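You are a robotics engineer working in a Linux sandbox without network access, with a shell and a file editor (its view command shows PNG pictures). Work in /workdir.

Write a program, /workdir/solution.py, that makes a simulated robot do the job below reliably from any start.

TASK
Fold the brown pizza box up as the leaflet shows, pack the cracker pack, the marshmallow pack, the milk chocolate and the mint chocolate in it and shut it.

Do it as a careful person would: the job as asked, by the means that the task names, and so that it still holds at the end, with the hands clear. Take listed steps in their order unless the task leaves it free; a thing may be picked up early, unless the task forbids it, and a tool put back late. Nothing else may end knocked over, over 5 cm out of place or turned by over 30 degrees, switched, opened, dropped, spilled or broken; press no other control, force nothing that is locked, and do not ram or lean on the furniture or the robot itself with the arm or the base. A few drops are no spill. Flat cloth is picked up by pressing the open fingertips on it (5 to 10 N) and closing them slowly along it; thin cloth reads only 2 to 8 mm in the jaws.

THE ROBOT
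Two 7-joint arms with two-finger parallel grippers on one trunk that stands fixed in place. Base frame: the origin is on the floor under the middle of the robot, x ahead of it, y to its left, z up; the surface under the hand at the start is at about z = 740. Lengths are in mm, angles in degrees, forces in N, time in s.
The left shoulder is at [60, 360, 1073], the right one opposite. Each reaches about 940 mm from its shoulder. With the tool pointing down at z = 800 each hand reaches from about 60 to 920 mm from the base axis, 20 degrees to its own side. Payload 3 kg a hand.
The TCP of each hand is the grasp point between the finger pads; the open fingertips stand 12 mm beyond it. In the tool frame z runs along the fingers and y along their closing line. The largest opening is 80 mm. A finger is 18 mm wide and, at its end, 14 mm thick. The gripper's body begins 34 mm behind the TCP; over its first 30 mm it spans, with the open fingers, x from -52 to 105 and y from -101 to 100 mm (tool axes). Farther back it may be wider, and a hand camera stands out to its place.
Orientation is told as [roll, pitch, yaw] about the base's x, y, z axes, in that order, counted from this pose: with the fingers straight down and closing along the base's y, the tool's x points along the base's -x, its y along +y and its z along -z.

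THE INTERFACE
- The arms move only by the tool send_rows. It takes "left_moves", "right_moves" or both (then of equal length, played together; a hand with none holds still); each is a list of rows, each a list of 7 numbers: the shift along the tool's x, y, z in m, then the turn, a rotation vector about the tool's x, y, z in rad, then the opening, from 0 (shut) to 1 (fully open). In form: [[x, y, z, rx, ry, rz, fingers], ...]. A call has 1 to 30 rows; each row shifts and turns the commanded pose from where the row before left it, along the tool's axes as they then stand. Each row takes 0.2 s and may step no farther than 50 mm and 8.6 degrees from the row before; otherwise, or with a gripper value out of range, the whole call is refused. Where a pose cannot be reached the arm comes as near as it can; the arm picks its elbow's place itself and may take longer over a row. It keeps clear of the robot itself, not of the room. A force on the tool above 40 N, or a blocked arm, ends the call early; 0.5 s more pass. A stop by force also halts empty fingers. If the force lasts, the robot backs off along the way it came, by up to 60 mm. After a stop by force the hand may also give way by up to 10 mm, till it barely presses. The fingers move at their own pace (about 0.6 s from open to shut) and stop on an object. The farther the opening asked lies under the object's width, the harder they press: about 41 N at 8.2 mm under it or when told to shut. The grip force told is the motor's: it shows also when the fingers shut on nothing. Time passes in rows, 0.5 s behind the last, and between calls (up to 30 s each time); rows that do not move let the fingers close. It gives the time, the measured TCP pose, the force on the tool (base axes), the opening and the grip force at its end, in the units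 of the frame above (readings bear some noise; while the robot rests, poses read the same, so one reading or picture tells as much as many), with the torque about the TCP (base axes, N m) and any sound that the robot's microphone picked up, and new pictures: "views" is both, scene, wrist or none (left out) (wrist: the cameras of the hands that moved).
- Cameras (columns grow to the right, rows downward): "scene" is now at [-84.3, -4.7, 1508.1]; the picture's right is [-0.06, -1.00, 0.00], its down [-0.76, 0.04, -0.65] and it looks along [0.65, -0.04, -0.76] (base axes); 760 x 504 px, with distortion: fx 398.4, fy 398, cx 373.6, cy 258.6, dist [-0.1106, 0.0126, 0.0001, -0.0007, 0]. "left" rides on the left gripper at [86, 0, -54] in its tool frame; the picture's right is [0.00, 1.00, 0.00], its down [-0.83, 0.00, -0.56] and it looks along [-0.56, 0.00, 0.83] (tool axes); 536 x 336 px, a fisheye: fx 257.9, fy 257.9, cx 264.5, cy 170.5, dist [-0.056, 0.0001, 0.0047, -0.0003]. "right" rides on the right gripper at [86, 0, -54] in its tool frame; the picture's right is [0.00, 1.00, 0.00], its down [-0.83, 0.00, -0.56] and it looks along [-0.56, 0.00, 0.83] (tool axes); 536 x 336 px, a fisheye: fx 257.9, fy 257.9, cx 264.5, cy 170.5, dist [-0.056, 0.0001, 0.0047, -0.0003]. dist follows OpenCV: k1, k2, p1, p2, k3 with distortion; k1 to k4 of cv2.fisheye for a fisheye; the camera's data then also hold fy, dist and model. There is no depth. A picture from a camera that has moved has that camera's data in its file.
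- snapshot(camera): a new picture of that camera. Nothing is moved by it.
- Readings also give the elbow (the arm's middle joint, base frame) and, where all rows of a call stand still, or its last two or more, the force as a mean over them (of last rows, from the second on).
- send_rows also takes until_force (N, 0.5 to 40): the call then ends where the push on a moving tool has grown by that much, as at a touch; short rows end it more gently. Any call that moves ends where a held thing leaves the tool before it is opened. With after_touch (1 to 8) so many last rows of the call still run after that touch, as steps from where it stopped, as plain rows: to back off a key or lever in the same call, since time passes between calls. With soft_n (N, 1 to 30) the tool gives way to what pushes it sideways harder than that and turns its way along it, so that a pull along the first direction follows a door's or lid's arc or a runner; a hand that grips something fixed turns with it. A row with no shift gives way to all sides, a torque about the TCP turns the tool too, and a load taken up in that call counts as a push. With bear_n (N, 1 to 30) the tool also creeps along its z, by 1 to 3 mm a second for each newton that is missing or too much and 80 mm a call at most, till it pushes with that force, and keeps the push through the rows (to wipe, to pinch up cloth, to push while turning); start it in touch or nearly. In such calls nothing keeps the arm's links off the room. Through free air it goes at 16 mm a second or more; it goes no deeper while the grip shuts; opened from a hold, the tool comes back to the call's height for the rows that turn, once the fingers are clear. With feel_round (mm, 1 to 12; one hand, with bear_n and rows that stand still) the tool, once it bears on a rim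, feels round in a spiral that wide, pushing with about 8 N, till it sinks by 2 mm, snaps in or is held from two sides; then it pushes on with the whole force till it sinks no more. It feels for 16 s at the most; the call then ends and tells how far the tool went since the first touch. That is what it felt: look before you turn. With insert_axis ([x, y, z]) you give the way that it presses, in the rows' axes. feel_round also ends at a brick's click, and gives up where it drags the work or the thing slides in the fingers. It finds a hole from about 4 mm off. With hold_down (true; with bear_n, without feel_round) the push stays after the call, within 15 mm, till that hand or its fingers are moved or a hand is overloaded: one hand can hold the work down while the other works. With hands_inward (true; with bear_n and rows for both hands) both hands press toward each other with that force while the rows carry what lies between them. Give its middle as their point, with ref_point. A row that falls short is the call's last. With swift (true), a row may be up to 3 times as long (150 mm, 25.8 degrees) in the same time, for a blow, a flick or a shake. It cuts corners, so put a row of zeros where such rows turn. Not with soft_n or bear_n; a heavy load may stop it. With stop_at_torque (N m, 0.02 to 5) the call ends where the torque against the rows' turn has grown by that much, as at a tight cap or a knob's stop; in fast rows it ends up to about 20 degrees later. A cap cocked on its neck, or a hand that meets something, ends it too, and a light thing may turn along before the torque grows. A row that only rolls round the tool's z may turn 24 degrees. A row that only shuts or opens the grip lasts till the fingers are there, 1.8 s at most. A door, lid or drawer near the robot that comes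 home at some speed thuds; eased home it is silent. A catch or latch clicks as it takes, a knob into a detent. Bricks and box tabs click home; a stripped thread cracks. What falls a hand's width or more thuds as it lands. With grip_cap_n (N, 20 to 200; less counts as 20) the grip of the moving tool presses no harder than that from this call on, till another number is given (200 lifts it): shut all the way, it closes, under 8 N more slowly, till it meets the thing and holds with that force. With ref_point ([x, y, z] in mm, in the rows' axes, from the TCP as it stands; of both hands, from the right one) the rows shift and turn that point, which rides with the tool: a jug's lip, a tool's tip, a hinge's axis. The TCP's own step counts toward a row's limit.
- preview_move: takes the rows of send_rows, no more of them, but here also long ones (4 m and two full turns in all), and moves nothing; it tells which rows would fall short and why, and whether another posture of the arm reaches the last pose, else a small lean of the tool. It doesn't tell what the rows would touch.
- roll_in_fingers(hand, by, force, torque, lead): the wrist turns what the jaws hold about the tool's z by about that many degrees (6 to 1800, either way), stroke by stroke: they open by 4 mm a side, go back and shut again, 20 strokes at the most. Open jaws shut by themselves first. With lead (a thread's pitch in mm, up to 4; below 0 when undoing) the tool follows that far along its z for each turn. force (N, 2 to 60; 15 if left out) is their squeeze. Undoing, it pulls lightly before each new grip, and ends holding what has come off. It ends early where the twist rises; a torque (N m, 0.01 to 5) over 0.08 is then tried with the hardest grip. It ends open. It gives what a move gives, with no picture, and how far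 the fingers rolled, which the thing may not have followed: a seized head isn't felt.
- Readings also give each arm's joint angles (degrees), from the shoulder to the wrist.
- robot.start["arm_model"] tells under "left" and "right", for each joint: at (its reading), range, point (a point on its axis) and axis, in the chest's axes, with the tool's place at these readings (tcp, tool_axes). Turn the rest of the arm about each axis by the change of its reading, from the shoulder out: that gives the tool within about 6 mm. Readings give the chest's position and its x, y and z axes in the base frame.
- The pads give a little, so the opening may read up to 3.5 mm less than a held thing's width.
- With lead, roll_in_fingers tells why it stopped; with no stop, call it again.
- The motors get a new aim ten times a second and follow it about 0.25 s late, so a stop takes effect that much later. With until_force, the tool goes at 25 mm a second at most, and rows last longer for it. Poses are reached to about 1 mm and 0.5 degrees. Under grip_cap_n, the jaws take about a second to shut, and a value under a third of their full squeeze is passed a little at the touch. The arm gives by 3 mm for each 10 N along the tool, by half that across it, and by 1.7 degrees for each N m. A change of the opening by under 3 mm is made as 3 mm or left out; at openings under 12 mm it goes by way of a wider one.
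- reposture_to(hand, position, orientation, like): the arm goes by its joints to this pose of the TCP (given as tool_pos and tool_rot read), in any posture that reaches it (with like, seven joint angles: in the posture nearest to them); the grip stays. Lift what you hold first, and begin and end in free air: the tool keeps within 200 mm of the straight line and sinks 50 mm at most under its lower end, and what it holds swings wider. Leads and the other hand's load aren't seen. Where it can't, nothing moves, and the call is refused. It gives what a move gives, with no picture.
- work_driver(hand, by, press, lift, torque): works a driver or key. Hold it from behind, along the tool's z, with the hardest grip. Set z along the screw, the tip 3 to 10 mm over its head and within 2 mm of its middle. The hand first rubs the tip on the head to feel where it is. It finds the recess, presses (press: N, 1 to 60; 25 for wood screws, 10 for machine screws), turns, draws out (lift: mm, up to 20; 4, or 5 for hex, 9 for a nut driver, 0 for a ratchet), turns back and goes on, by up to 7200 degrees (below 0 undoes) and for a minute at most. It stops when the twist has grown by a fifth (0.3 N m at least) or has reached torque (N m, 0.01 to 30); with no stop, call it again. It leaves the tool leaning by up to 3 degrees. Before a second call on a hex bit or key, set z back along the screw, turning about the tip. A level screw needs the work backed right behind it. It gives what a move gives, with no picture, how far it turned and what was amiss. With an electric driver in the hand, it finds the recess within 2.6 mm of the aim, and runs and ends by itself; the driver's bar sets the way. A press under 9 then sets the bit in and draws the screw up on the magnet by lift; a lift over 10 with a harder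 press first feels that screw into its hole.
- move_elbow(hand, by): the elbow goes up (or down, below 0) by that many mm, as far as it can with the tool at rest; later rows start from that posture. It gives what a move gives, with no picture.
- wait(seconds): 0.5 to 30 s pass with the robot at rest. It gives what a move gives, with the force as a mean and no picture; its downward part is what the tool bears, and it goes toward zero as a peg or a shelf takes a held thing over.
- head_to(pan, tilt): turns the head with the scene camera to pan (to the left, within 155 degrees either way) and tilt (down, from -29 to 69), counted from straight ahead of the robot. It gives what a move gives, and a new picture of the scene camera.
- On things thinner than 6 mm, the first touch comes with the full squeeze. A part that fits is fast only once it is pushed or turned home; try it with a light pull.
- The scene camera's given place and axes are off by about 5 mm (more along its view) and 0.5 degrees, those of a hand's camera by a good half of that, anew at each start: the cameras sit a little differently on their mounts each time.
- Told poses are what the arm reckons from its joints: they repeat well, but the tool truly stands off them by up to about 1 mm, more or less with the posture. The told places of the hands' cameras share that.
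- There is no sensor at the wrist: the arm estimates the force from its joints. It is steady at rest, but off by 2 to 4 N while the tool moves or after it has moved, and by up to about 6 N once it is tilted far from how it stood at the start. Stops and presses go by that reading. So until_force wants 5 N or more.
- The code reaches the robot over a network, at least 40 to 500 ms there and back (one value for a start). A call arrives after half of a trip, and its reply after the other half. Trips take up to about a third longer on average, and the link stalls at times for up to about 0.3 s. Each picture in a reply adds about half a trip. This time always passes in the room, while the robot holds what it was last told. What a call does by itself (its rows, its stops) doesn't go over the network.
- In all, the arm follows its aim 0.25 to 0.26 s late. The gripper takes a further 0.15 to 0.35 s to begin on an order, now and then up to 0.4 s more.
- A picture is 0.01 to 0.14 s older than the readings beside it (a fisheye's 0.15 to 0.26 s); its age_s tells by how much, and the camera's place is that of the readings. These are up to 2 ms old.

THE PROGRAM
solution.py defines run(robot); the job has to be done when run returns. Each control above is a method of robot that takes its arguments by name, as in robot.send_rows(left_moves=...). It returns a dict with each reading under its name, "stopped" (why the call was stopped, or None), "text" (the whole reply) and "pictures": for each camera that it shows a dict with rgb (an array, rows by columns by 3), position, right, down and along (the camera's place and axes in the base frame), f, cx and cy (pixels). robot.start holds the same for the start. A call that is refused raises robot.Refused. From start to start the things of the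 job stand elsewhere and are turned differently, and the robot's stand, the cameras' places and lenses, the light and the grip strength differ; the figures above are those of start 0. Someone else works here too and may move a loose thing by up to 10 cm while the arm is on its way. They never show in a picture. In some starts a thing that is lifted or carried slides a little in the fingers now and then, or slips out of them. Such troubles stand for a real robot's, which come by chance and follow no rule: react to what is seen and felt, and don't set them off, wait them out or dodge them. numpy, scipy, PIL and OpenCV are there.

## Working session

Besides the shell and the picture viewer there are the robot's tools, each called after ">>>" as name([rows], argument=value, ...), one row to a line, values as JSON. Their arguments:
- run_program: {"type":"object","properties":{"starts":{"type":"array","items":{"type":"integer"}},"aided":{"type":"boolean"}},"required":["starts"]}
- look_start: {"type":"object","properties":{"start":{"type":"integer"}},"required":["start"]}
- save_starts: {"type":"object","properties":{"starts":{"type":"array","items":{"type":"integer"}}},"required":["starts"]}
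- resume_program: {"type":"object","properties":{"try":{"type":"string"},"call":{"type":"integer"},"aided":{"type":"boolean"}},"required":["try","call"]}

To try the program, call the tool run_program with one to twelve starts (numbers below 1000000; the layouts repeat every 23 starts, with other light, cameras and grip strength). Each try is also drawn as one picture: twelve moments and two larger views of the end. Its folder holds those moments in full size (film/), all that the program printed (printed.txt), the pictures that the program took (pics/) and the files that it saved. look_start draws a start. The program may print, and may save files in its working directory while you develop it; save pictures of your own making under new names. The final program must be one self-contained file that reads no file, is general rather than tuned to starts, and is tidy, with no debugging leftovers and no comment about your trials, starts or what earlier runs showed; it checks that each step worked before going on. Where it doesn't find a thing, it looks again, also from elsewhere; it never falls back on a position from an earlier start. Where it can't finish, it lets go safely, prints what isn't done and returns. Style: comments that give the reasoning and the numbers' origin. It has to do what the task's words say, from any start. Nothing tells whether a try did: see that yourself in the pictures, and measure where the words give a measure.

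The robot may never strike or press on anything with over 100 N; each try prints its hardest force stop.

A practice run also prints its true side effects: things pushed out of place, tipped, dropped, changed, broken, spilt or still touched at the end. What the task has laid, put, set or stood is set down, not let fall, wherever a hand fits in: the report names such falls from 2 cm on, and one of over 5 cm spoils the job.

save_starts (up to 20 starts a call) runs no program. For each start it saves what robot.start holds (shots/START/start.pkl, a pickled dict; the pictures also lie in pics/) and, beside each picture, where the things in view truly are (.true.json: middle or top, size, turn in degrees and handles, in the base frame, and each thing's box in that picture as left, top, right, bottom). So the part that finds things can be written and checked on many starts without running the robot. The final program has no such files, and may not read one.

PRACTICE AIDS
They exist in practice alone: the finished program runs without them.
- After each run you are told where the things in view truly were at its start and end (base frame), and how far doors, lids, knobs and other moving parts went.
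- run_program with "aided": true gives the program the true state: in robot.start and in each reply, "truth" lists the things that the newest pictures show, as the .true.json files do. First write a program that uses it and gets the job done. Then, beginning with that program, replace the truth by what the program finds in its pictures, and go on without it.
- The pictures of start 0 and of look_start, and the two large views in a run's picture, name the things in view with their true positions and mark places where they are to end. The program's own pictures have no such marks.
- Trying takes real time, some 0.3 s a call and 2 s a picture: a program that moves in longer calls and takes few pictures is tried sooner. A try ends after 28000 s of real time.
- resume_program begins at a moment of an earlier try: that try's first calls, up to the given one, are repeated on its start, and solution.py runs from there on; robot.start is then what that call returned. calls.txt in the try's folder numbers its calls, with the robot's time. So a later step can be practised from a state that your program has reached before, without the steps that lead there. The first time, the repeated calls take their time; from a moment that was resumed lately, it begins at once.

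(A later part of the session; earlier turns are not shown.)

```bash
cd /workdir; wc -l dev/p*.py; cat dev/p4.py
```

```text
    73 dev/p0.py
   298 dev/p1.py
   271 dev/p1_old.py
   103 dev/p1b.py
   158 dev/p2.py
   149 dev/p2_047.py
   251 dev/p3.py
   207 dev/p3_047.py
   248 dev/p3_049.py
   835 dev/p4.py
   675 dev/p4_047.py
   819 dev/p4_049.py
   830 dev/p4_053.py
  4917 total


# ---------------------------------------------------------------------------------------------------
# The job
# ---------------------------------------------------------------------------------------------------
# Where each pack goes, in this order: x, y, the direction of its length and the height of its underside.  The floor
# has no room for all four and the fingers, so the chocolates lie on the big packs, 43 mm high under a lid at 46.
# Then its bounds, which keep it clear of the wings (x = 73), the flap (y = -72), the ears and the other packs.
Place = namedtuple('Place', 'x y yaw level half_width front back')
PLACES = {'cracker pack': Place(0, 45, 0, 3, 70, 13.5, 78), 'marshmallow pack': Place(0, -26, 90, 3, 38, -69, 18),
          'milk chocolate': Place(0, 45, 0, 25, 70, 13.5, 78), 'mint chocolate': Place(0, -26, 90, 27, 70, -69, 78)}
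OVER_WALLS = 64                     # the walls are 50 mm high, and a pack may sag in the jaws
SHUT = {'back': 87, 'lid': 93, 'flap': 86}
SPRUNG = {'back': 50, 'lid': 50, 'flap': 55}        # a lid whose flap has not caught
ASIDE = {hand: Pose(vec(470, -400 * k, TABLE_Z + 300), DOWN, 80) for hand, k in SIDE.items()}


class Job:
    def __init__(self, robot):
        self.robot, self.arms = robot, Arms(robot)
        self.mounts = {camera: np.zeros(6) for camera in ('scene', *HANDS)}
        self.card = {}              # the card's colour in each camera
        self.box = self.table = self.places = None
        self.folds = {}             # the angle of each crease that is not flat
        self.packs = {}             # the frame under each pack
        self.packed = set()
        self.views = []

    def insist(self, act, has_worked, goes=3):
        """Repeats a step till it is seen to have worked.  Each go starts from what the last look showed."""
        for _ in range(goes):
            try:
                act()
            except Trouble as trouble:
                print(f'Letting go, since {trouble}.')
                self.let_go()
            if has_worked():
                return
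        raise Trouble(f'it did not work in {goes} goes')

    # ---- Moving ----

    def go(self, hand, *poses, **options):
        """One hand through poses in the box frame."""
        self.arms.move({hand: [self.box.pose(pose) for pose in poses]}, **options)

    def go_together(self, hands, at, *points, **options):
        """The hands through the poses at(hand, *point) in the box frame."""
        self.arms.move({hand: [self.box.pose(at(hand, *point)) for point in points] for hand in hands}, **options)

    def rise(self, hands, height):
        lifts = {hand: TABLE_Z + height - self.arms.aim[hand].p[2] for hand in hands}
        self.arms.move({hand: [raised(self.arms.aim[hand], up)] for hand, up in lifts.items() if up > 1})

    def fly(self, hand, pose, elbow_out=True):
        """To a high pose in the base frame, well above all that lies on the table."""
        self.rise([hand], 160)
        if not self.arms.reposture(hand, pose, elbow_out):
            # A long turn of the wrist may be refused; by way of the hand's place at the side it is two short ones.
            self.rise([hand], 260)
            self.arms.reposture(hand, ASIDE[hand], False)
            if not self.arms.reposture(hand, pose, elbow_out):
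                self.arms.move({hand: [pose]})

    def stand_aside(self, *hands):
        """Out of the other hand's way and of the scene camera's view."""
        for hand in hands:
            if np.linalg.norm(self.arms.aim[hand].p - ASIDE[hand].p) > 5:
                self.fly(hand, ASIDE[hand], elbow_out=False)

    def let_go(self):
        """Sets down a pack, opens both hands wide, since folded card springs after them, and draws them out."""
        hand, self.arms.carrying = self.arms.carrying, None
        if hand:
            self.arms.lower(hand, raised(self.arms.aim[hand], TABLE_Z + 18 - self.arms.aim[hand].p[2]), 10)
        opened = {hand: self.arms.aim[hand]._replace(opening=80) for hand in HANDS}
        self.arms.move({hand: [pose] for hand, pose in opened.items()}, rows=3, grip_cap_n=200)
        self.arms.move({hand: [drawn_back(pose, 50 * (pose.p[2] < TABLE_Z + 200))] for hand, pose in opened.items()}, 10)

    def feel_table(self, poses):
        """How much higher to aim poses whose fingertips touch the table by reckoning, so that they truly do.  The
        reckoning is off by up to 1.7 mm and a stretched arm stays 2 mm above its aim: too much for card of 3 mm."""
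        def heights():
            return {hand: self.arms.measured(hand).p[2] - self.box.pose(pose).p[2] for hand, pose in poses.items()}

        self.go_together(poses, lambda hand, up: raised(poses[hand], up), (4.5,), step=20)
        lag = {hand: height - 4.5 for hand, height in heights().items()}
        self.go_together(poses, lambda hand, up: raised(poses[hand], up - lag[hand]), (-0.5,), step=0.7)
        if max(heights().values()) > 2.5:
            raise Trouble('a finger came down on the card')
        return {hand: height - lag[hand] for hand, height in heights().items()}

    def check_pinch(self, hands, thickness=3):
        if any(abs(self.arms.opening(hand) - thickness) > 1 + thickness / 4 for hand in hands):
            raise Trouble('the jaws do not hold the card')

    def clamp(self, pose, thickness=9.5):
        """The left hand takes a wall; the finished front wall has three layers."""
        self.go('left', drawn_back(pose, 90), drawn_back(pose, 60))
        self.go('left', pose, step=15)
        self.go('left', pose._replace(opening=0), rows=2)
        self.check_pinch(['left'], thickness)

    def drag(self, pose, goal):
        self.arms.move({'left': [frame.pose(pose._replace(opening=0)) for frame in between_frames(self.box, goal, 10)[1:]]})
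        self.box = goal

    def keep_place(self, place, anyway=False):
        """Brings the box back if it has got far from the place where the arms reach it."""
        if anyway or apart(self.box, place, 100) > 35:
            if self.angle('left side') > 70:
                pose = hand_at((-FLOOR_X, 0, 20), -Z, -Y, 34)
                self.clamp(pose, 3)
                self.drag(pose, place)
                self.go('left', pose, rows=2)
            elif max(map(self.angle, PANELS)) < 10:
                self.carry(place)
            self.look()

    # ---- Seeing ----

    def view(self, camera):
        return View(camera, self.robot.snapshot(camera=camera)['pictures'][camera], self.mounts[camera])

    def find_blank(self):
        """Finds the flat blank with the scene camera, turning the head if need be."""
        self.stand_aside(*HANDS)
        for pan, tilt in ((-5, 50), (-25, 55), (15, 45)):
            self.robot.head_to(pan=pan, tilt=tilt)
            scene = self.view('scene')
            frame = search_box([scene], Frame(550, -50, TABLE_Z, -90), {}, 300, range(-120, 121, 3))
            frame, _, counts = fit_box([scene], frame, {}, reach=12)
            if share_met(counts) > 0.4:
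                return scene, frame
        raise Trouble('the blank is nowhere to be seen')

    def calibrate(self, frame):
        """The cameras sit up to 11 mm off their told places.  Two views from each hand, turned 120 degrees against
        each other, tell these errors apart from the blank's place."""
        x, y, _ = frame.out((0, 40, 0))
        views = []
        for ahead, yaw in ((-80, 30), (60, 150)):
            poses = {hand: Pose(vec(min(x, 560) + ahead, y - 170 * k, TABLE_Z + 190), turn(Z, k * yaw) @ DOWN, 80)
                     for hand, k in SIDE.items()}
            if views:
                self.arms.move({hand: [pose] for hand, pose in poses.items()})
            else:
                for hand, pose in poses.items():
                    self.fly(hand, pose)
            self.arms.wait(0.5)
            views += [self.view(hand) for hand in HANDS]
        frame = search_box(views, frame, {}, 120, range(-30, 31, 2))
        mounts = {hand: np.zeros(6) for hand in HANDS}
        for reach in (12, 7):
            frame, _, counts = fit_box(views, frame, {}, mounts=mounts, reach=reach)
        self.mounts.update(mounts)
        return views, frame, share_met(counts)

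    def survey(self):
        """Calibrates the cameras on the blank and finds the table's corner and the packs."""
        for _ in range(3):
            self.mounts = {camera: np.zeros(6) for camera in self.mounts}
            scene, rough = self.find_blank()
            views, self.box, share = self.calibrate(rough)
            if share < 0.5 or apart(rough, self.box) > 40:      # hidden, or moved between the pictures
                continue
            self.mounts['scene'][:3] = (self.box.origin - rough.origin) @ scene.told_axes
            scene.remount(self.mounts['scene'])
            self.box, _, _ = fit_box(views + [scene], self.box, {}, mounts=self.mounts)
            self.card = {view.name: card_colour(view, self.box) for view in views + [scene]}
            self.table = next(filter(None, (find_table(view, self.box) for view in [scene] + views)), None)
            if self.table:
                self.places = plan_places(self.table)
                self.find_packs(PACKS, scene)
                return
        raise Trouble('the blank or the table was not made out')

    def find_packs(self, names, scene=None):
        """Seeks the packs all over the table: with the scene camera, then from above with the left hand's."""
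        missing = list(names)
        for spot in (None, (520, 150), (700, 250), (680, -30)):
            if spot:
                self.fly('left', Pose(vec(*spot, TABLE_Z + 240), turn(Z, -30) @ DOWN, 80), elbow_out=False)
                view = self.view('left')
            elif scene:
                view = scene
            else:
                self.stand_aside(*HANDS)
                view = self.view('scene')
            for name in list(missing):
                found = find_pack(view, self.card[view.name], name, Frame(680, 50, TABLE_Z, 0), 420, 2)
                if found:
                    self.packs[name] = Frame(*found.origin[:2], top_at(found.origin, self.supports()), found.yaw)
                    missing.remove(name)
            if not missing:
                return
            self.stand_aside('right')
        raise Trouble('not found: ' + ', '.join(missing))

    def see_packs(self, hand):
        """Brings up to date the loose packs near the hand's camera.  Gives the names of those that it sees.
        One picture does not tell a pack's height, so it is taken to lie on whatever is under it."""
        view, supports, seen = self.view(hand), self.supports(), []
        levels = sorted({TABLE_Z} | {frame.origin[2] + size[2] for frame, size in supports})
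        for name in self.packs.keys() - self.packed:
            last = self.packs[name]
            for level in levels:
                found = find_pack(view, self.card[hand], name, Frame(*last.origin[:2], level, last.yaw), 170)
                if found and np.linalg.norm((found.origin - view.eye)[:2]) < 220 and top_at(found.origin, supports) == level:
                    self.packs[name] = Frame(*found.origin, last.yaw + wrap(found.yaw - last.yaw, 180))
                    seen.append(name)
                    break
        return seen

    def views_from_above(self, hands, up=0):
        """Takes the hands to their lookouts.  One that is out of reach of it looks from as near to it as it gets."""
        self.rise(hands, 120)
        goals = {hand: self.box.pose(raised(lookout(hand), up)) for hand in hands}
        for hand, goal in goals.items():
            while reach_of(hand, goals[hand])[0] > STRETCH - 20:
                goals[hand] = goal._replace(p=goals[hand].p + 10 * unit((SHOULDER[hand] - goal.p) * (1, 1, 0)))
        self.arms.move({hand: [hand_at(goal.p - TIP * Z, -Z, self.arms.aim[hand].R[:, 0], 80)] for hand, goal in goals.items()})
        for hand, goal in goals.items():
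            self.fly(hand, goal)
        return [self.view(hand) for hand in hands]

    def look(self, hands=HANDS, others=()):
        """Finds the box anew with the hands' cameras; failing that, from higher up and with the scene camera too."""
        self.stand_aside(*set(HANDS) - set(hands))
        try:
            self.views = self.views_from_above(hands)
            self.locate(others)
        except Trouble:
            self.stand_aside(*HANDS)
            self.views = [self.view('scene')] + self.views_from_above(hands, 70)
            self.locate(others)

    def locate(self, others=()):
        """Fits the box to the views, with its creases as reckoned or, where that fits better, as in one of the others.
        The right model meets over half of the marks, a wrong one about a fifth."""
        def share(fit):
            return share_met(fit[2])

        states = [{**self.folds, **state} for state in ({}, *others)]
        fits = [fit_box(self.views, self.box, folds) for folds in states]
        if max(map(share, fits)) < 0.4:
            fits += [fit_box(self.views, search_box(self.views, self.box, folds, 120, range(-45, 46, 2)), folds)
                     for folds in states]
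        if max(map(share, fits)) < 0.25:
            raise Trouble('the box is not to be seen')
        self.box, self.folds, _ = max(fits, key=share)

    def angle(self, name):
        return self.folds.get(name, 0)

    def measure(self, name, unclear=None):
        """A crease's angle in the last views.  Where they do not show it, it is taken as unclear, or as reckoned."""
        angle, quality = measure_fold(self.views, self.box, self.folds, name, range(0, 112, 3))
        if quality > (0.25 if abs(angle - self.angle(name)) < 40 else 0.35):        # a surprise needs more proof
            self.box, self.folds, _ = fit_box(self.views, self.box, {**self.folds, name: angle}, [name], reach=3)
        elif unclear is not None:
            self.folds[name] = unclear
        return self.angle(name)

    # ---- Taking packs ----

    def supports(self):
        """What a pack may lie on besides the table: the floor and the lid of the folded box, and what is packed."""
        card = [block(self.box, FLOOR_X, -FLOOR_Y, FLAP_Y, 2 * HALF)] if self.folds else []
        return card + [(self.packs[name], PACKS[name]) for name in self.packed]

    def blocks_beside(self, name):
        return [(frame, PACKS[other]) for other, frame in self.packs.items() if other != name]

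    def blocks_now(self, name):
        if not self.folds:
            return self.blocks_beside(name)
        inside = top_at(self.packs[name].origin, self.supports()) > TABLE_Z
        return self.blocks_beside(name) + (walls_around if inside else standing_box)(self.box)
< truncated lines 294-553 >
...oss from each other and turns them in; each hand holds the box for the other."""
        def at(hand, angle, opening, z=31):
            way = vec(-SIDE[hand] * sin(angle), ends[hand] * cos(angle), 0)
            return hand_at(vec(SIDE[hand] * FLOOR_X, ends[hand] * 81, z) + 42 * way, -Z, -way, opening)

        def as_found(hand, *rest):
            return at(hand, found[hand], *rest)

        def clear(hand, x, y):
            return hand_at((SIDE[hand] * x, ends[hand] * y, 90), -Z, SIDE[hand] * X, 34)

        ends = {hand: PANELS[name][3][1] for hand, name in ears.items()}        # -1 in front, 1 at the back
        found = {hand: min(self.angle(name), 90) for hand, name in ears.items()}
        self.keep_place(self.places[0])
        self.go_together(HANDS, clear, (135, 75))
        self.go_together(HANDS, as_found, (34, 80))
        self.go_together(HANDS, as_found, (34,), step=12)
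        self.go_together(HANDS, as_found, (0,), rows=2)
        self.check_pinch(HANDS)
        for hand in HANDS:
            self.go(hand, *[at(hand, angle, 0) for angle in np.linspace(found[hand], 148, 20)])
            self.check_pinch([hand])
            self.folds[ears[hand]] = 86
        self.arms.wait(3)
        self.go_together(HANDS, at, *[(angle, 0) for angle in range(140, 99, -8)])
        self.go_together(HANDS, at, (100, 26), rows=2)
        self.go_together(HANDS, at, (100, 26, 85))
        self.go_together(HANDS, clear, (125, 75))

    def fold_ears(self):
        def has_worked():
            self.look()
            return min([self.measure(name) for name in ears.values()]) > 70

        for left, right in (('front', 'back'), ('back', 'front')):
            ears = {'left': f'left {left} ear', 'right': f'right {right} ear'}
            self.insist(lambda: self.turn_ears(ears), has_worked)

    def hold_down(self):
        """The right hand presses on the lid with about 20 N, leaning out of the left hand's way."""
        def at(z):
            return hand_at((0, 215, z + FINGER_X * sin(35)), -Z * cos(35) - X * sin(35), X, 80)
        self.go('right', at(90), at(12))
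        self.go('right', at(-4), step=4)

    def lift_front(self):
        """From beyond the table's edge, the left hand pushes on the free end of the front wall's strip and swings
        it up about the crease at the floor."""
        def at(y, z, lean=0):
            return corner_at(vec(0, y, z), -Y, lean)

        def on_arc(angle, push):
            return at(-FLOOR_Y - 98 * cos(angle) + push, 99 * sin(angle) - 5, -np.clip(0.55 * (angle - 55), 0, 25))

        self.go('left', at(TIP_Y - 10, 90), at(TIP_Y - 10, 20))
        self.go('left', at(TIP_Y - 10, -8), step=8)
        self.go('left', at(TIP_Y + 4, -8), step=2)
        self.go('left', at(TIP_Y + 7, 18), step=3)
        self.go('left', *[on_arc(angle, 5 if angle < 62 else 7) for angle in range(18, 100, 3)])
        self.arms.wait(3)
        self.go('left', *[on_arc(angle, -2) for angle in range(95, 44, -6)], at(-170, 110))
        self.folds['front'] = 55

    def crease_top(self):
        """Pinches the inner wall and bends the strip at the first of its two close creases.  Left to itself the
        second one takes all the bend, and the tabs then miss their slots.  A push along the wall keeps it straight."""
        def at(front, top, inner, push=0, opening=0, along=22):
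            ways = [vec(0, -cos(angle), sin(angle)) for angle in np.cumsum((front, top, inner))]
            return hand_at(vec(0, -FLOOR_Y, HALF) + vec(WALL - push, 7, along) @ ways, -ways[2], -X, opening)

        def through(*keys):
            self.go('left', *[at(*point) for a, b in zip(keys, keys[1:]) for point in np.linspace(a, b, 6)[1:]])

        found = self.angle('front'), 2, 1, 0
        self.go('left', at(*found, 60, 75))
        self.go('left', at(*found, 60), step=12)
        self.go('left', at(*found), rows=2)
        self.check_pinch(['left'])
        through(found, (82, 6, 4, 2), (82, 14, 8, 5), (80, 32, 8, 5), (62, 55, 8, 4), (40, 88, 4, 3))
        self.folds.update(front=66, top=58)
        self.arms.wait(3)
        through((40, 88, 4, 3), (48, 54, 0, 0))
        self.go('left', at(48, 54, 0, 0, 30), rows=2)
        self.go('left', at(48, 42, 0, 0, 30, 65), step=15)

    def roll_in(self):
        """The open left hand rolls the inner wall over the ears with its inner finger, while its outer finger backs
        the front wall; then the jaws shut on both."""
        def at(y, z, opening, lean=0):              # y and z are the outer pad's
            across = Y * cos(lean) - Z * sin(lean)
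            return hand_at(vec(0, y, z) + opening / 2 * across, np.cross(across, X), -X, opening)

        def through(*points):
            for point in points:
                self.go('left', at(*point), step=3, rows=4)

        if self.angle('inner') < 30:
            # The inner wall has to press the ears down, and so draw the sides upright, before the front wall
            # is upright: else that gets between the sides and blocks them.
            self.go('left', at(-189, 125, 40), at(-189, 80, 40), at(-130, 80, 40))
            through((-118, 74, 40), (-110.5, 57.5, 38, -8), (-103, 41, 36, -15), (-89, 39, 38, -15), (-89, 41, 45, -5))
        else:                                       # it has been in before, and now hangs over the ears like a hook
            self.go('left', at(-170, 100, 42, -40), at(-150, 28, 42, -40))
            through((-104, 36, 42, -40), (-88, 41, 42, -40), (-88, 42, 44, -20), (-90, 43, 46))
        through((-89, 34, 45))
        self.rise(['right'], 110)                   # from here on the jaws hold the wall against themselves
        through((-88, 27, 40), (-88, 18, 32), (-90, 20, 33, 8), (-90, 12, 33, 8))
        for _ in range(4):
            # Leaning inward, the inner pad lifts the tabs over the floor.
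            through((-89, 11.5, 23, 8), (-89, 11, 17, 8), (-87.5, 11, 14))
            # The palm, 46 mm above the tips, then bears on the wall with 10 N, so that the tabs drop into their slots
            # as the jaws shut.  With the pads off the card again, it presses them home with 20 N.
            through((-87.5, 2, 14), (-80.5, 2, 0), (-89, 2, 17), (-91, -3, 21))
            if self.arms.clicks >= 2:
                break
        self.folds.update({'front': 90, 'top': 86, 'inner': 94, 'left side': 89, 'right side': 89,
                           'left front ear': 90, 'right front ear': 90})
        self.go('left', at(-120, 12, 75), rows=2)
        self.go('left', at(-105, 100, 80))

    def end_overhangs(self):
        """Whether the fingers can get down at the strip's end while its crease lies on the table."""
        end = self.box.out([(x, TIP_Y + 7, 0) for x in (-FINGER_Y, FINGER_Y)])
        return on_table(self.table, end).max() < -6 and on_table(self.table, self.box.out(-FLOOR_Y * Y)) > 8

    def fold_front(self):
        def act():
            self.keep_place(self.places[0], anyway=self.angle('front') < 30 and not self.end_overhangs())
            self.hold_down()
            if self.angle('front') < 30:
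                self.lift_front()
            if self.angle('top') < 30:
                self.crease_top()
            self.roll_in()

        def has_worked():
            # The tabs click as they lock.  Should that go unheard, the pictures decide: they meet over half of the
            # locked wall's marks, and a quarter if it has sprung out again.
            self.look()
            if self.angle('inner') > 80:
                if self.arms.clicks >= 2 or share_met(fit_box(self.views, self.box, self.folds)[2], ['top', 'inner']) > 0.5:
                    return True
                self.folds.update(front=55, top=52, inner=62)
                self.locate()
            self.measure('front')
            return False

        self.insist(act, has_worked, 4)

    def fold_flap(self):
        """The flap gets only half a crease: the lid has no catch but the flap's spring against the front wall.
        The left hand holds the box against the push, and draws it to where the right hand reaches."""
        def act():
            self.go('right', corner_at(vec(60, 230, 200), X))
            self.clamp(pose)
            if self.angle('flap') < flap.enough:
                self.drag(pose, self.places[1])
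                self.go('right', corner_at(vec(0, 300, 130), Y, -6, -1))
                self.raise_rims(flap)
                self.go('right', corner_at(vec(100, 220, 180), Y, -6, -1))
            self.drag(pose, self.places[2])
            self.go('left', pose, rows=2)

        flap, pose = Rims({'right': 'flap'}, 0 * Y, FLAP_Y, RIM, 94, 2, 36), front_clamp()
        self.insist(act, lambda: self.rims_stand(flap))

    # ---- Packing ----

    def lies_packed(self, name):
        self.look(['left'])
        place = PLACES[name]
        x, y, z = self.box.into(self.packs[name].out(footprint(name))).T
        return abs(x).max() < place.half_width and place.front < y.min() and y.max() < place.back and z.max() < place.level + 3

    def pack(self):
        for name in PLACES:
            self.insist(lambda: self.move_pack(name, standing_box(self.box), True), lambda: self.lies_packed(name), 8)
            self.packed.add(name)

    # ---- Shutting ----

    def raise_back(self):
        """Pinches the flap and pulls the lid up by it, so that the back wall's crease bends and not the lid's."""
        def pinch(back, flap, opening=0, along=18):
            slope = back + flap
            return hand_at(on_flap(back, 0, flap, along), -vec(0, cos(slope), sin(slope)), X, opening)

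        def above(y, z, opening):
            return hand_at((0, y, z), -Z, X, opening)

        def through(*keys):
            self.go('right', *[pinch(*point) for a, b in zip(keys, keys[1:]) for point in np.linspace(a, b, 12)[1:]])

        self.go('right', above(FLAP_Y + 13, 80, 34))
        self.go('right', above(FLAP_Y + 13, 16, 34), step=15)
        self.go('right', above(FLAP_Y, 20, 34), step=4)
        self.go('right', above(FLAP_Y, 20, 0))
        self.check_pinch(['right'])
        through((0, 90), (35, 52), (92, 47))
        self.check_pinch(['right'])
        self.folds.update(back=35, lid=5)
        self.arms.wait(2)
        through((92, 47), (34, 52))
        self.go('right', pinch(34, 52, 80), rows=2)
        self.go('right', pinch(34, 52, 80, -5), step=8)

    def lower_lid(self):
        """The right hand's rear finger pushes the lid over, while the left hand holds the light box by a corner."""
        def behind(back, lid, along):
            if back + lid >= 90:
                return rear_finger_at(on_lid(back, lid, along, -HALF))
            return rear_finger_at(on_lid(back, lid, LID + HALF, -HALF) - np.interp(back + lid, (45, 75), (5, 13.5)) * Z)

        def press(z, out=0):
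            across = -X * cos(51) - Z * sin(51)
            return hand_at(vec(-73.5 - out, -87, z) - FINGER_X * across, X * sin(51) - Z * cos(51), across)

        def through(*keys):
            self.go('right', *[behind(*point) for a, b in zip(keys, keys[1:]) for point in np.linspace(a, b, 12)])

        self.go('left', press(70), press(58))
        self.go('left', press(45), step=3)
        if self.angle('lid') < 25:
            keys = (33, 0, 147), (80, 8, 147), (90, 17, 146)
        else:                                       # it has been over before
            keys = (self.angle('back'), self.angle('lid') - 5, 147), (75, 40, 146)
        if self.arms.aim['right'].p[2] > TABLE_Z + 200:
            self.go('right', raised(behind(*keys[0]), 90))
            self.go('right', behind(*keys[0]), step=12)
        through(*keys, (91, 47, 148))
        self.folds.update(SPRUNG)
        self.go('left', press(60), press(70, 50))
        self.go('right', *[behind(*point) for point in np.linspace((91, 47, 148), (90, 58, 145), 5)[1:]])

    def tuck_flap(self):
        """The right hand straddles the lid's end: its rear finger presses the lid down while its front finger bends
        the flap inside the front wall.  The left hand stands behind the back wall against that push."""
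        def straddle(gape, flap, along=28, more=0):
            front = on_flap(86, 94 - gape, flap, along, -HALF)
            rear = min((on_lid(86, 94 - gape, d, -HALF) for d in range(50, 150)),
                       key=lambda point: abs(np.linalg.norm(point - front) - 80))
            _, y, z = rear - front
            return rear_finger_at(rear + more * Y, math.degrees(math.atan2(z, y)))

        def on_top(gape, along=100):
            return rear_finger_at(on_lid(86, 94 - gape, along, -HALF))

        self.go('left', backstop(-170, 110, 110), backstop(-60, 110, 90), backstop(-25, 100, 32))
        self.go('left', backstop(-25, 87.5, 32), step=4)
        self.go('right', straddle(30, 44), step=6)
        keys = (30, 44, 28, 0), (21, 80, 28, 3), (18, 98, 28, 5), (13, 98, 28, 5), (9.5, 92, 22, 4)
        self.go('right', *[straddle(*point) for a, b in zip(keys, keys[1:]) for point in np.linspace(a, b, 8)[1:]])
        self.go('right', on_top(9.5), step=4)
        self.go('right', on_top(-2), step=2)
        self.arms.move({'right': [self.box.pose(on_top(30))], 'left': [self.box.pose(backstop(-25, 110, 40))]}, 6)
        self.arms.move({'right': [self.box.pose(on_top(60, 140))], 'left': [self.box.pose(backstop(-120, 120, 100))]})

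    def shut(self):
        def act():
            self.keep_place(self.places[2])
            if self.angle('back') < 20:
                pose = front_clamp(-35, 35, 45)
                self.clamp(pose)
                self.raise_back()
                self.go('left', pose, rows=2)
                self.go('left', drawn_back(pose, 50))
            if self.angle('back') + self.angle('lid') < 150:
                self.lower_lid()
            self.tuck_flap()
            self.folds.update(SHUT)

        def has_worked():
            self.look(others=[SPRUNG])
            return self.angle('back') + self.measure('lid') > 176

        self.look()
        self.insist(act, has_worked)


def run(robot):
    job = Job(robot)
    steps = [('finding the things', job.survey), ('setting out the blank', job.set_out),
             ('folding the sides', job.fold_sides), ('folding the ears', job.fold_ears),
             ('folding the front wall', job.fold_front), ('folding the wings', job.fold_wings),
             ('folding the flap', job.fold_flap), ('packing', job.pack), ('shutting the lid', job.shut)]
    try:
        while steps:
            steps[0][1]()
            del steps[0]
        print('The box is folded, packed and shut.')
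    except Exception as trouble:                    # whatever went wrong, the hands have to let go
        print(f'Stopped at {steps[0][0]}: {trouble}.  Not done: {", ".join(name for name, _ in steps)}.')
    try:
        job.let_go()
        job.stand_aside(*HANDS)
    except (Trouble, robot.Refused) as trouble:
        print(f'The hands could not be drawn back: {trouble}.')
```

```bash
cd /workdir; sed -n 290,556p dev/p4.py
```

```text
        return grasp and grasp.plain

    def spot_for(self, name, grasp, keep_off):
        return free_spot(name, self.packs[name], grasp, self.table, keep_off, self.blocks_now(name), self.blocks_later(name))

    def held_frame(self, grasp):
        """The frame under a pack that is in this grasp."""
        aim = self.arms.aim[grasp.hand]
        axes = aim.R @ grasp.pose.R.T
        return Frame(*aim.p - axes @ grasp.pose.p, math.degrees(math.atan2(axes[1, 0], axes[0, 0])))

    def pick(self, name):
        """Looks at the pack from above its grasp, takes it and checks the jaws.  Gives the grasp."""
        sought, margin = False, MARGIN
        for _ in range(8):
            grasp, before = self.grasp_for(name, margin)[1] or self.grasp_for(name, 1)[1], self.packs[name]
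            if not grasp:
                raise Trouble('there is no way to take the ' + name)
            hand, above = grasp.hand, raised(before.pose(grasp.pose), 85)
            self.stand_aside(*set(HANDS) - {hand})
            if apart(self.held_frame(grasp), before, 100) > 100 or abs(self.arms.aim[hand].p[2] - above.p[2]) > 10:
                self.fly(hand, raised(above, 70), elbow_out=False)
            self.arms.move({hand: [above]}, 20)
            if name not in self.see_packs(hand) and not sought:
                self.find_packs([name])             # glare may hide it from here; then this place is good enough
                sought = True
            elif apart(before, self.packs[name], 40) < 8:       # else the grasp is chosen anew
                sought = False
                pose = self.packs[name].pose(grasp.pose)
                self.arms.move({hand: [raised(pose, 32)]}, 15)
                if self.arms.lower(hand, pose, 12):
                    self.arms.move({hand: [pose._replace(opening=0)]}, grip_cap_n=20)
                    # The pads give by up to 3.5 mm.  Jaws that stay 6 mm wider have met a corner.
                    if grasp.width - 5 < self.arms.opening(hand) < max(pose.opening - 12, grasp.width + 6):
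                        self.arms.carrying = hand
                        return grasp._replace(twist=self.arms.reply[hand + '_joint angles'][6])
                    self.arms.move({hand: [pose]}, rows=2)
                margin += 3                         # something was in the way
        raise Trouble(f'the {name} could not be taken')

    def lay_aside(self, name, grasp, keep_off):
        """Lays the pack where it is out of the way and easy to take, lifting it no more than its way needs."""
        start = self.packs[name] = self.held_frame(grasp)
        goal, others = self.spot_for(name, grasp, keep_off)[1], self.blocks_now(name)
        way, held = between_frames(start, goal, 25), grasp.pose._replace(opening=0)
        low = np.concatenate([frame.out(np.vstack([footprint(name), hand_points(grasp.pose)])) for frame in way[1:-1] or way])
        up = next((up for up in (6, 31) if clearance(low + up * Z, others).min() > 3), OVER_WALLS)
        self.arms.move({grasp.hand: [raised(start.pose(held), up)]}, 8)
        self.arms.move({grasp.hand: [raised(frame.pose(held), up) for frame in way[1:]]})
        self.arms.move({grasp.hand: [raised(goal.pose(held), 6)]}, 10)
        self.arms.lower(grasp.hand, raised(goal.pose(held), 0.3), 10)

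    def lay_in(self, name, grasp):
        """Brings the pack down to its place in the box.  Says whether it got there, or sat up on an edge."""
        place, held = PLACES[name], grasp.pose._replace(opening=0)
        # A pack is the same either way round; the hand goes in with its camera to the left or the front.
        goal = self.box.moved(place.x, place.y, place.yaw).pose(held._replace(R=DOWN))
        self.arms.move({'left': [self.arms.aim['left']._replace(p=vec(*self.arms.aim['left'].p[:2], goal.p[2] + OVER_WALLS))]}, 12)
        self.arms.move({'left': [raised(goal, OVER_WALLS)]}, 25)
        self.arms.lower('left', raised(goal, place.level), 10)
        return self.arms.aim['left'].p[2] - goal.p[2] < place.level + 9

    def move_pack(self, name, keep_off, into_box=False):
        """Takes a pack, lays it in the box or, where that cannot be done, aside, and sees where it has come to lie."""
        grasp = self.pick(name)
        try:
            if not (into_box and grasp.plain and self.lay_in(name, grasp)):
                self.lay_aside(name, grasp, keep_off)
        except Slip:
            print(f'The {name} slipped out.')
        hand, self.packs[name], self.arms.carrying = grasp.hand, self.held_frame(grasp), None
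        opened = self.arms.aim[hand]._replace(opening=min(80, max(grasp.width, self.arms.opening(hand)) + 7))
        self.arms.move({hand: [opened]}, rows=3)
        self.arms.move({hand: [raised(opened, 45)]}, 12)
        self.arms.move({hand: [raised(opened, 85)._replace(opening=80)]}, grip_cap_n=200)
        if name not in self.see_packs(hand):
            self.find_packs([name])

    # ---- Setting out ----

    def work_room(self):
        """All that the blank and the fingers will sweep over from now on."""
        walls, flap, shut = self.places
        y = edge_grips(self.box)[1]
        blocks = [block(walls, 153, SIDE_Y - 16, SIDE_Y + 16, 50), block(walls, 141, WING_Y - 16, WING_Y + 16, 50)]
        for frame in between_frames(self.box, walls, 18):
            blocks += [block(frame, *part, 50) for part in (
                (127, -140, 140), (80, -187, FLAP_Y + RIM), (115, LID_Y, FLAP_Y), (153, y - 16, y + 16))]
        return blocks + [block(frame, 85, -90, FLAP_Y + RIM + 25, 50)
                         for frame in between_frames(walls, flap, 25) + between_frames(flap, shut, 25)]

    def clear_packs(self):
        """Moves each pack that is in the way of the folding or cannot be taken plainly, the easiest first."""
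        room = self.work_room()
        for _ in range(12):
            to_move = {}
            for name, frame in self.packs.items():
                if not self.lies_handy(name) or clearance(frame.out(footprint(name)), room).min() < 7:
                    cost, grasp = self.grasp_for(name)
                    to_move[name] = cost + (self.spot_for(name, grasp, room)[0] if grasp else 0)
            if not to_move:
                return
            name = min(to_move, key=to_move.get)
            if to_move[name] == math.inf:       # hemmed in: its nearest neighbour has to go first
                name = min(set(self.packs) - {name}, key=lambda other: apart(self.packs[other], self.packs[name], 0))
            self.move_pack(name, room)
        raise Trouble('no room was found for the packs')

    def carry(self, goal):
        """Holds the flat blank between two fingertips on its side edges and brings it to the goal."""
        grips, _ = edge_grips(self.box)

        def at(hand, out, up):
            return raised(grips[hand]._replace(p=grips[hand].p + SIDE[hand] * out * X), up + level[hand])

        level = dict.fromkeys(HANDS, 0)
        self.go_together(HANDS, at, (6.5, 60))
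        level = self.feel_table({hand: at(hand, 6.5, 0) for hand in HANDS})
        self.go_together(HANDS, at, (6.5, 0.7), step=2)
        # 2.5 mm into each edge gives about 7 N: enough to lift it, a third of what buckles the sides.
        self.go_together(HANDS, at, (-2.5, 0.7), step=1.5)
        self.go_together(HANDS, at, (-2.5, 5.7), step=2)
        self.arms.move({hand: [frame.pose(at(hand, -2.5, 5.7)) for frame in between_frames(self.box, goal, 16)[1:]]
                        for hand in HANDS})
        self.box = goal
        self.go_together(HANDS, at, (-2.5, 1), step=2)
        self.go_together(HANDS, at, (6.5, 1), step=3)

    def set_out(self):
        """Clears the packs away and lays the blank square in front of the robot, its front end over the edge."""
        def act():
            self.clear_packs()
            planned = self.box
            self.look()
            if apart(self.box, planned) < 15:       # else other packs may now be in its way
                self.carry(self.places[0])

        def has_worked():
            self.look()
            return apart(self.box, self.places[0], 100) < 9

        self.insist(act, has_worked, 5)

    # ---- Folding ----

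    def buckle(self, rims, hands):
        """No finger gets under a rim that lies flat.  So fingertips push on the free edges till the creases buckle,
        and follow the edges up to 55 degrees.  From there the rims spring back to 27."""
        both = len(hands) == 2

        def go(*points, **options):
            self.go_together(hands, rims.finger, *points, **options)

        def push():
            return np.mean([self.arms.force(hand) @ self.box.axes @ rims.outward[hand] for hand in hands])

        def squeeze(x, z, wanted):
            # Two arms yield 1 mm each to at most 3.5 N; one arm against the other's hold 1 mm to 1.8 N.
            for _ in range(5):
                force = push() - idle
                if force > wanted - 2:
                    return x, force
                x -= (wanted - force) / (3.5 if both else 1.8)
                if x < rims.edge - (15 if both else 26):
                    break
                go((x, z), step=0.8)
            if push() - idle < wanted - 7:
                raise Trouble('the fingers missed the edge')
            return x, push() - idle

        def on_arc(angle, share=1):
            """Aims so far past the edge that the arms' give (3.3 N a mm upward) leaves a push along the rim, which
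            keeps the finger from slipping, and one across it, which bends the crease."""
            along = share * np.interp(angle, (first, 30), (force, 17))
            across = share * np.interp(angle, (first, 20), (force * sin(first), 4.5))
            return (rims.hinge + rims.width * cos(angle) - (along * cos(angle) + across * sin(angle)) / stiffness,
                    0.6 + rims.width * sin(angle) - (along * sin(angle) - across * cos(angle)) / 3.3)

        go((rims.edge + 3.5, 0.5), step=1.5)
        idle = push()
        x, _ = squeeze(rims.edge + 0.5, 0.5, 9)
        go((x, 8), step=1.5)                        # this lifts the edges, which gives the push a lever
        x, force = squeeze(x, 8, 24)                # the creases give at about 19 N
        first = math.degrees(math.asin(7.4 / rims.width))
        stiffness = force / (rims.hinge + rims.width * cos(first) - x)
        go(*map(on_arc, [*np.arange(first + 2, 35, 2), *np.arange(36, 56, 2.5)]))
        # The pads grip the edges, so they leave by the way they came, lest they drag the rims down.
        go(*[on_arc(angle, (angle - 32) / 22) for angle in (50, 46, 42, 38, 35, 32)])
        go((rims.hinge + (rims.width + 8) * cos(32), (rims.width + 8) * sin(32)), step=3)
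        go((rims.edge + 6, 22), step=6)

    def push_over(self, rims, hand, start):
        def go(*points, **options):
            self.go_together([hand], rims.finger, *points, **options)

        go(*map(rims.behind, [*np.arange(start, rims.peak - 1, 4), rims.peak]))
        self.arms.wait(rims.hold)                   # a crease takes more set while it is held
        go(*map(rims.behind, np.arange(rims.peak - 2, 88 if rims.pair else 40, -8)))
        if rims.pair:
            go((rims.foot[0], *rims.behind(90)[1:]), rims.foot, step=5)
        self.folds[rims.names[hand]] = SET * rims.peak

    def raise_rims(self, rims):
        """Folds up those of the rims that do not stand yet.  Pushed over together, the light blank would slide toward
        the weaker crease.  So one finger stands still as a stop: against a low rim, or at the foot of a finished one."""
        def near(hand, more, out=0):
            x, z, lean = rims.behind(angles[hand] + more)
            return rims.finger(hand, max(x, out), z, lean)

        angles = {hand: self.angle(name) for hand, name in rims.names.items()}
        to_do = sorted((hand for hand in angles if angles[hand] < rims.enough), key=lambda hand: -angles[hand])
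        rims.level = dict.fromkeys(angles, 0)
        self.go_together(angles, rims.finger, (rims.edge + 4.5, 60))
        rims.level = self.feel_table({hand: rims.finger(hand, rims.edge + 4.5, 0) for hand in angles})
        for hand in angles.keys() - to_do:
            self.go_together([hand], rims.finger, (rims.edge, 8, 0), rims.foot, step=5)
        if angles[to_do[0]] < 10:
            self.buckle(rims, to_do)
            angles.update(dict.fromkeys(to_do, 27))
        self.go_together(to_do, near, (-5, rims.edge + 6), (-5,), step=5)
        self.go_together(to_do, near, (3,), step=2)
        for hand in to_do:
            if angles[hand] >= 10:
                self.push_over(rims, hand, angles[hand] + 7)
        self.go_together(angles, rims.finger, (rims.edge + 4.5, 12, 0), step=6)
        self.go_together(angles, rims.finger, (rims.edge + 4.5, 90, 0))

    def rims_stand(self, rims):
        # The lookouts see a rim at about 60 degrees edge on, and then cannot make it out.
        self.look()
        return min([self.measure(name, unclear=60) for name in rims.names.values()]) >= rims.enough

    def fold_pair(self, part, *figures):
        def act():
            self.keep_place(self.places[0])
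            self.raise_rims(rims)

        rims = Rims({hand: f'{hand} {part}' for hand in HANDS}, *figures)
        self.insist(act, lambda: self.rims_stand(rims), 4)

    def fold_sides(self):
        # At 142 degrees the ears meet the flat front and back walls.  The front wall later draws the sides upright.
        self.fold_pair('side', SIDE_Y * Y, FLOOR_X, WALL, 146, 10, 70)

    def fold_wings(self):
        # They have to rest near the upright to go inside the sides by themselves.
        self.fold_pair('wing', WING_Y * Y, LID_X, RIM, 160, 3, 80)

    def turn_ears(self, ears):
        """Pinches two ears across from each other and turns them in; each hand holds the box for the other."""
        def at(hand, angle, opening, z=31):
            way = vec(-SIDE[hand] * sin(angle), ends[hand] * cos(angle), 0)
            return hand_at(vec(SIDE[hand] * FLOOR_X, ends[hand] * 81, z) + 42 * way, -Z, -way, opening)

        def as_found(hand, *rest):
            return at(hand, found[hand], *rest)

        def clear(hand, x, y):
            return hand_at((SIDE[hand] * x, ends[hand] * y, 90), -Z, SIDE[hand] * X, 34)

        ends = {hand: PANELS[name][3][1] for hand, name in ears.items()}        # -1 in front, 1 at the back
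        found = {hand: min(self.angle(name), 90) for hand, name in ears.items()}
        self.keep_place(self.places[0])
        self.go_together(HANDS, clear, (135, 75))
        self.go_together(HANDS, as_found, (34, 80))
        self.go_together(HANDS, as_found, (34,), step=12)
        self.go_together(HANDS, as_found, (0,), rows=2)
```

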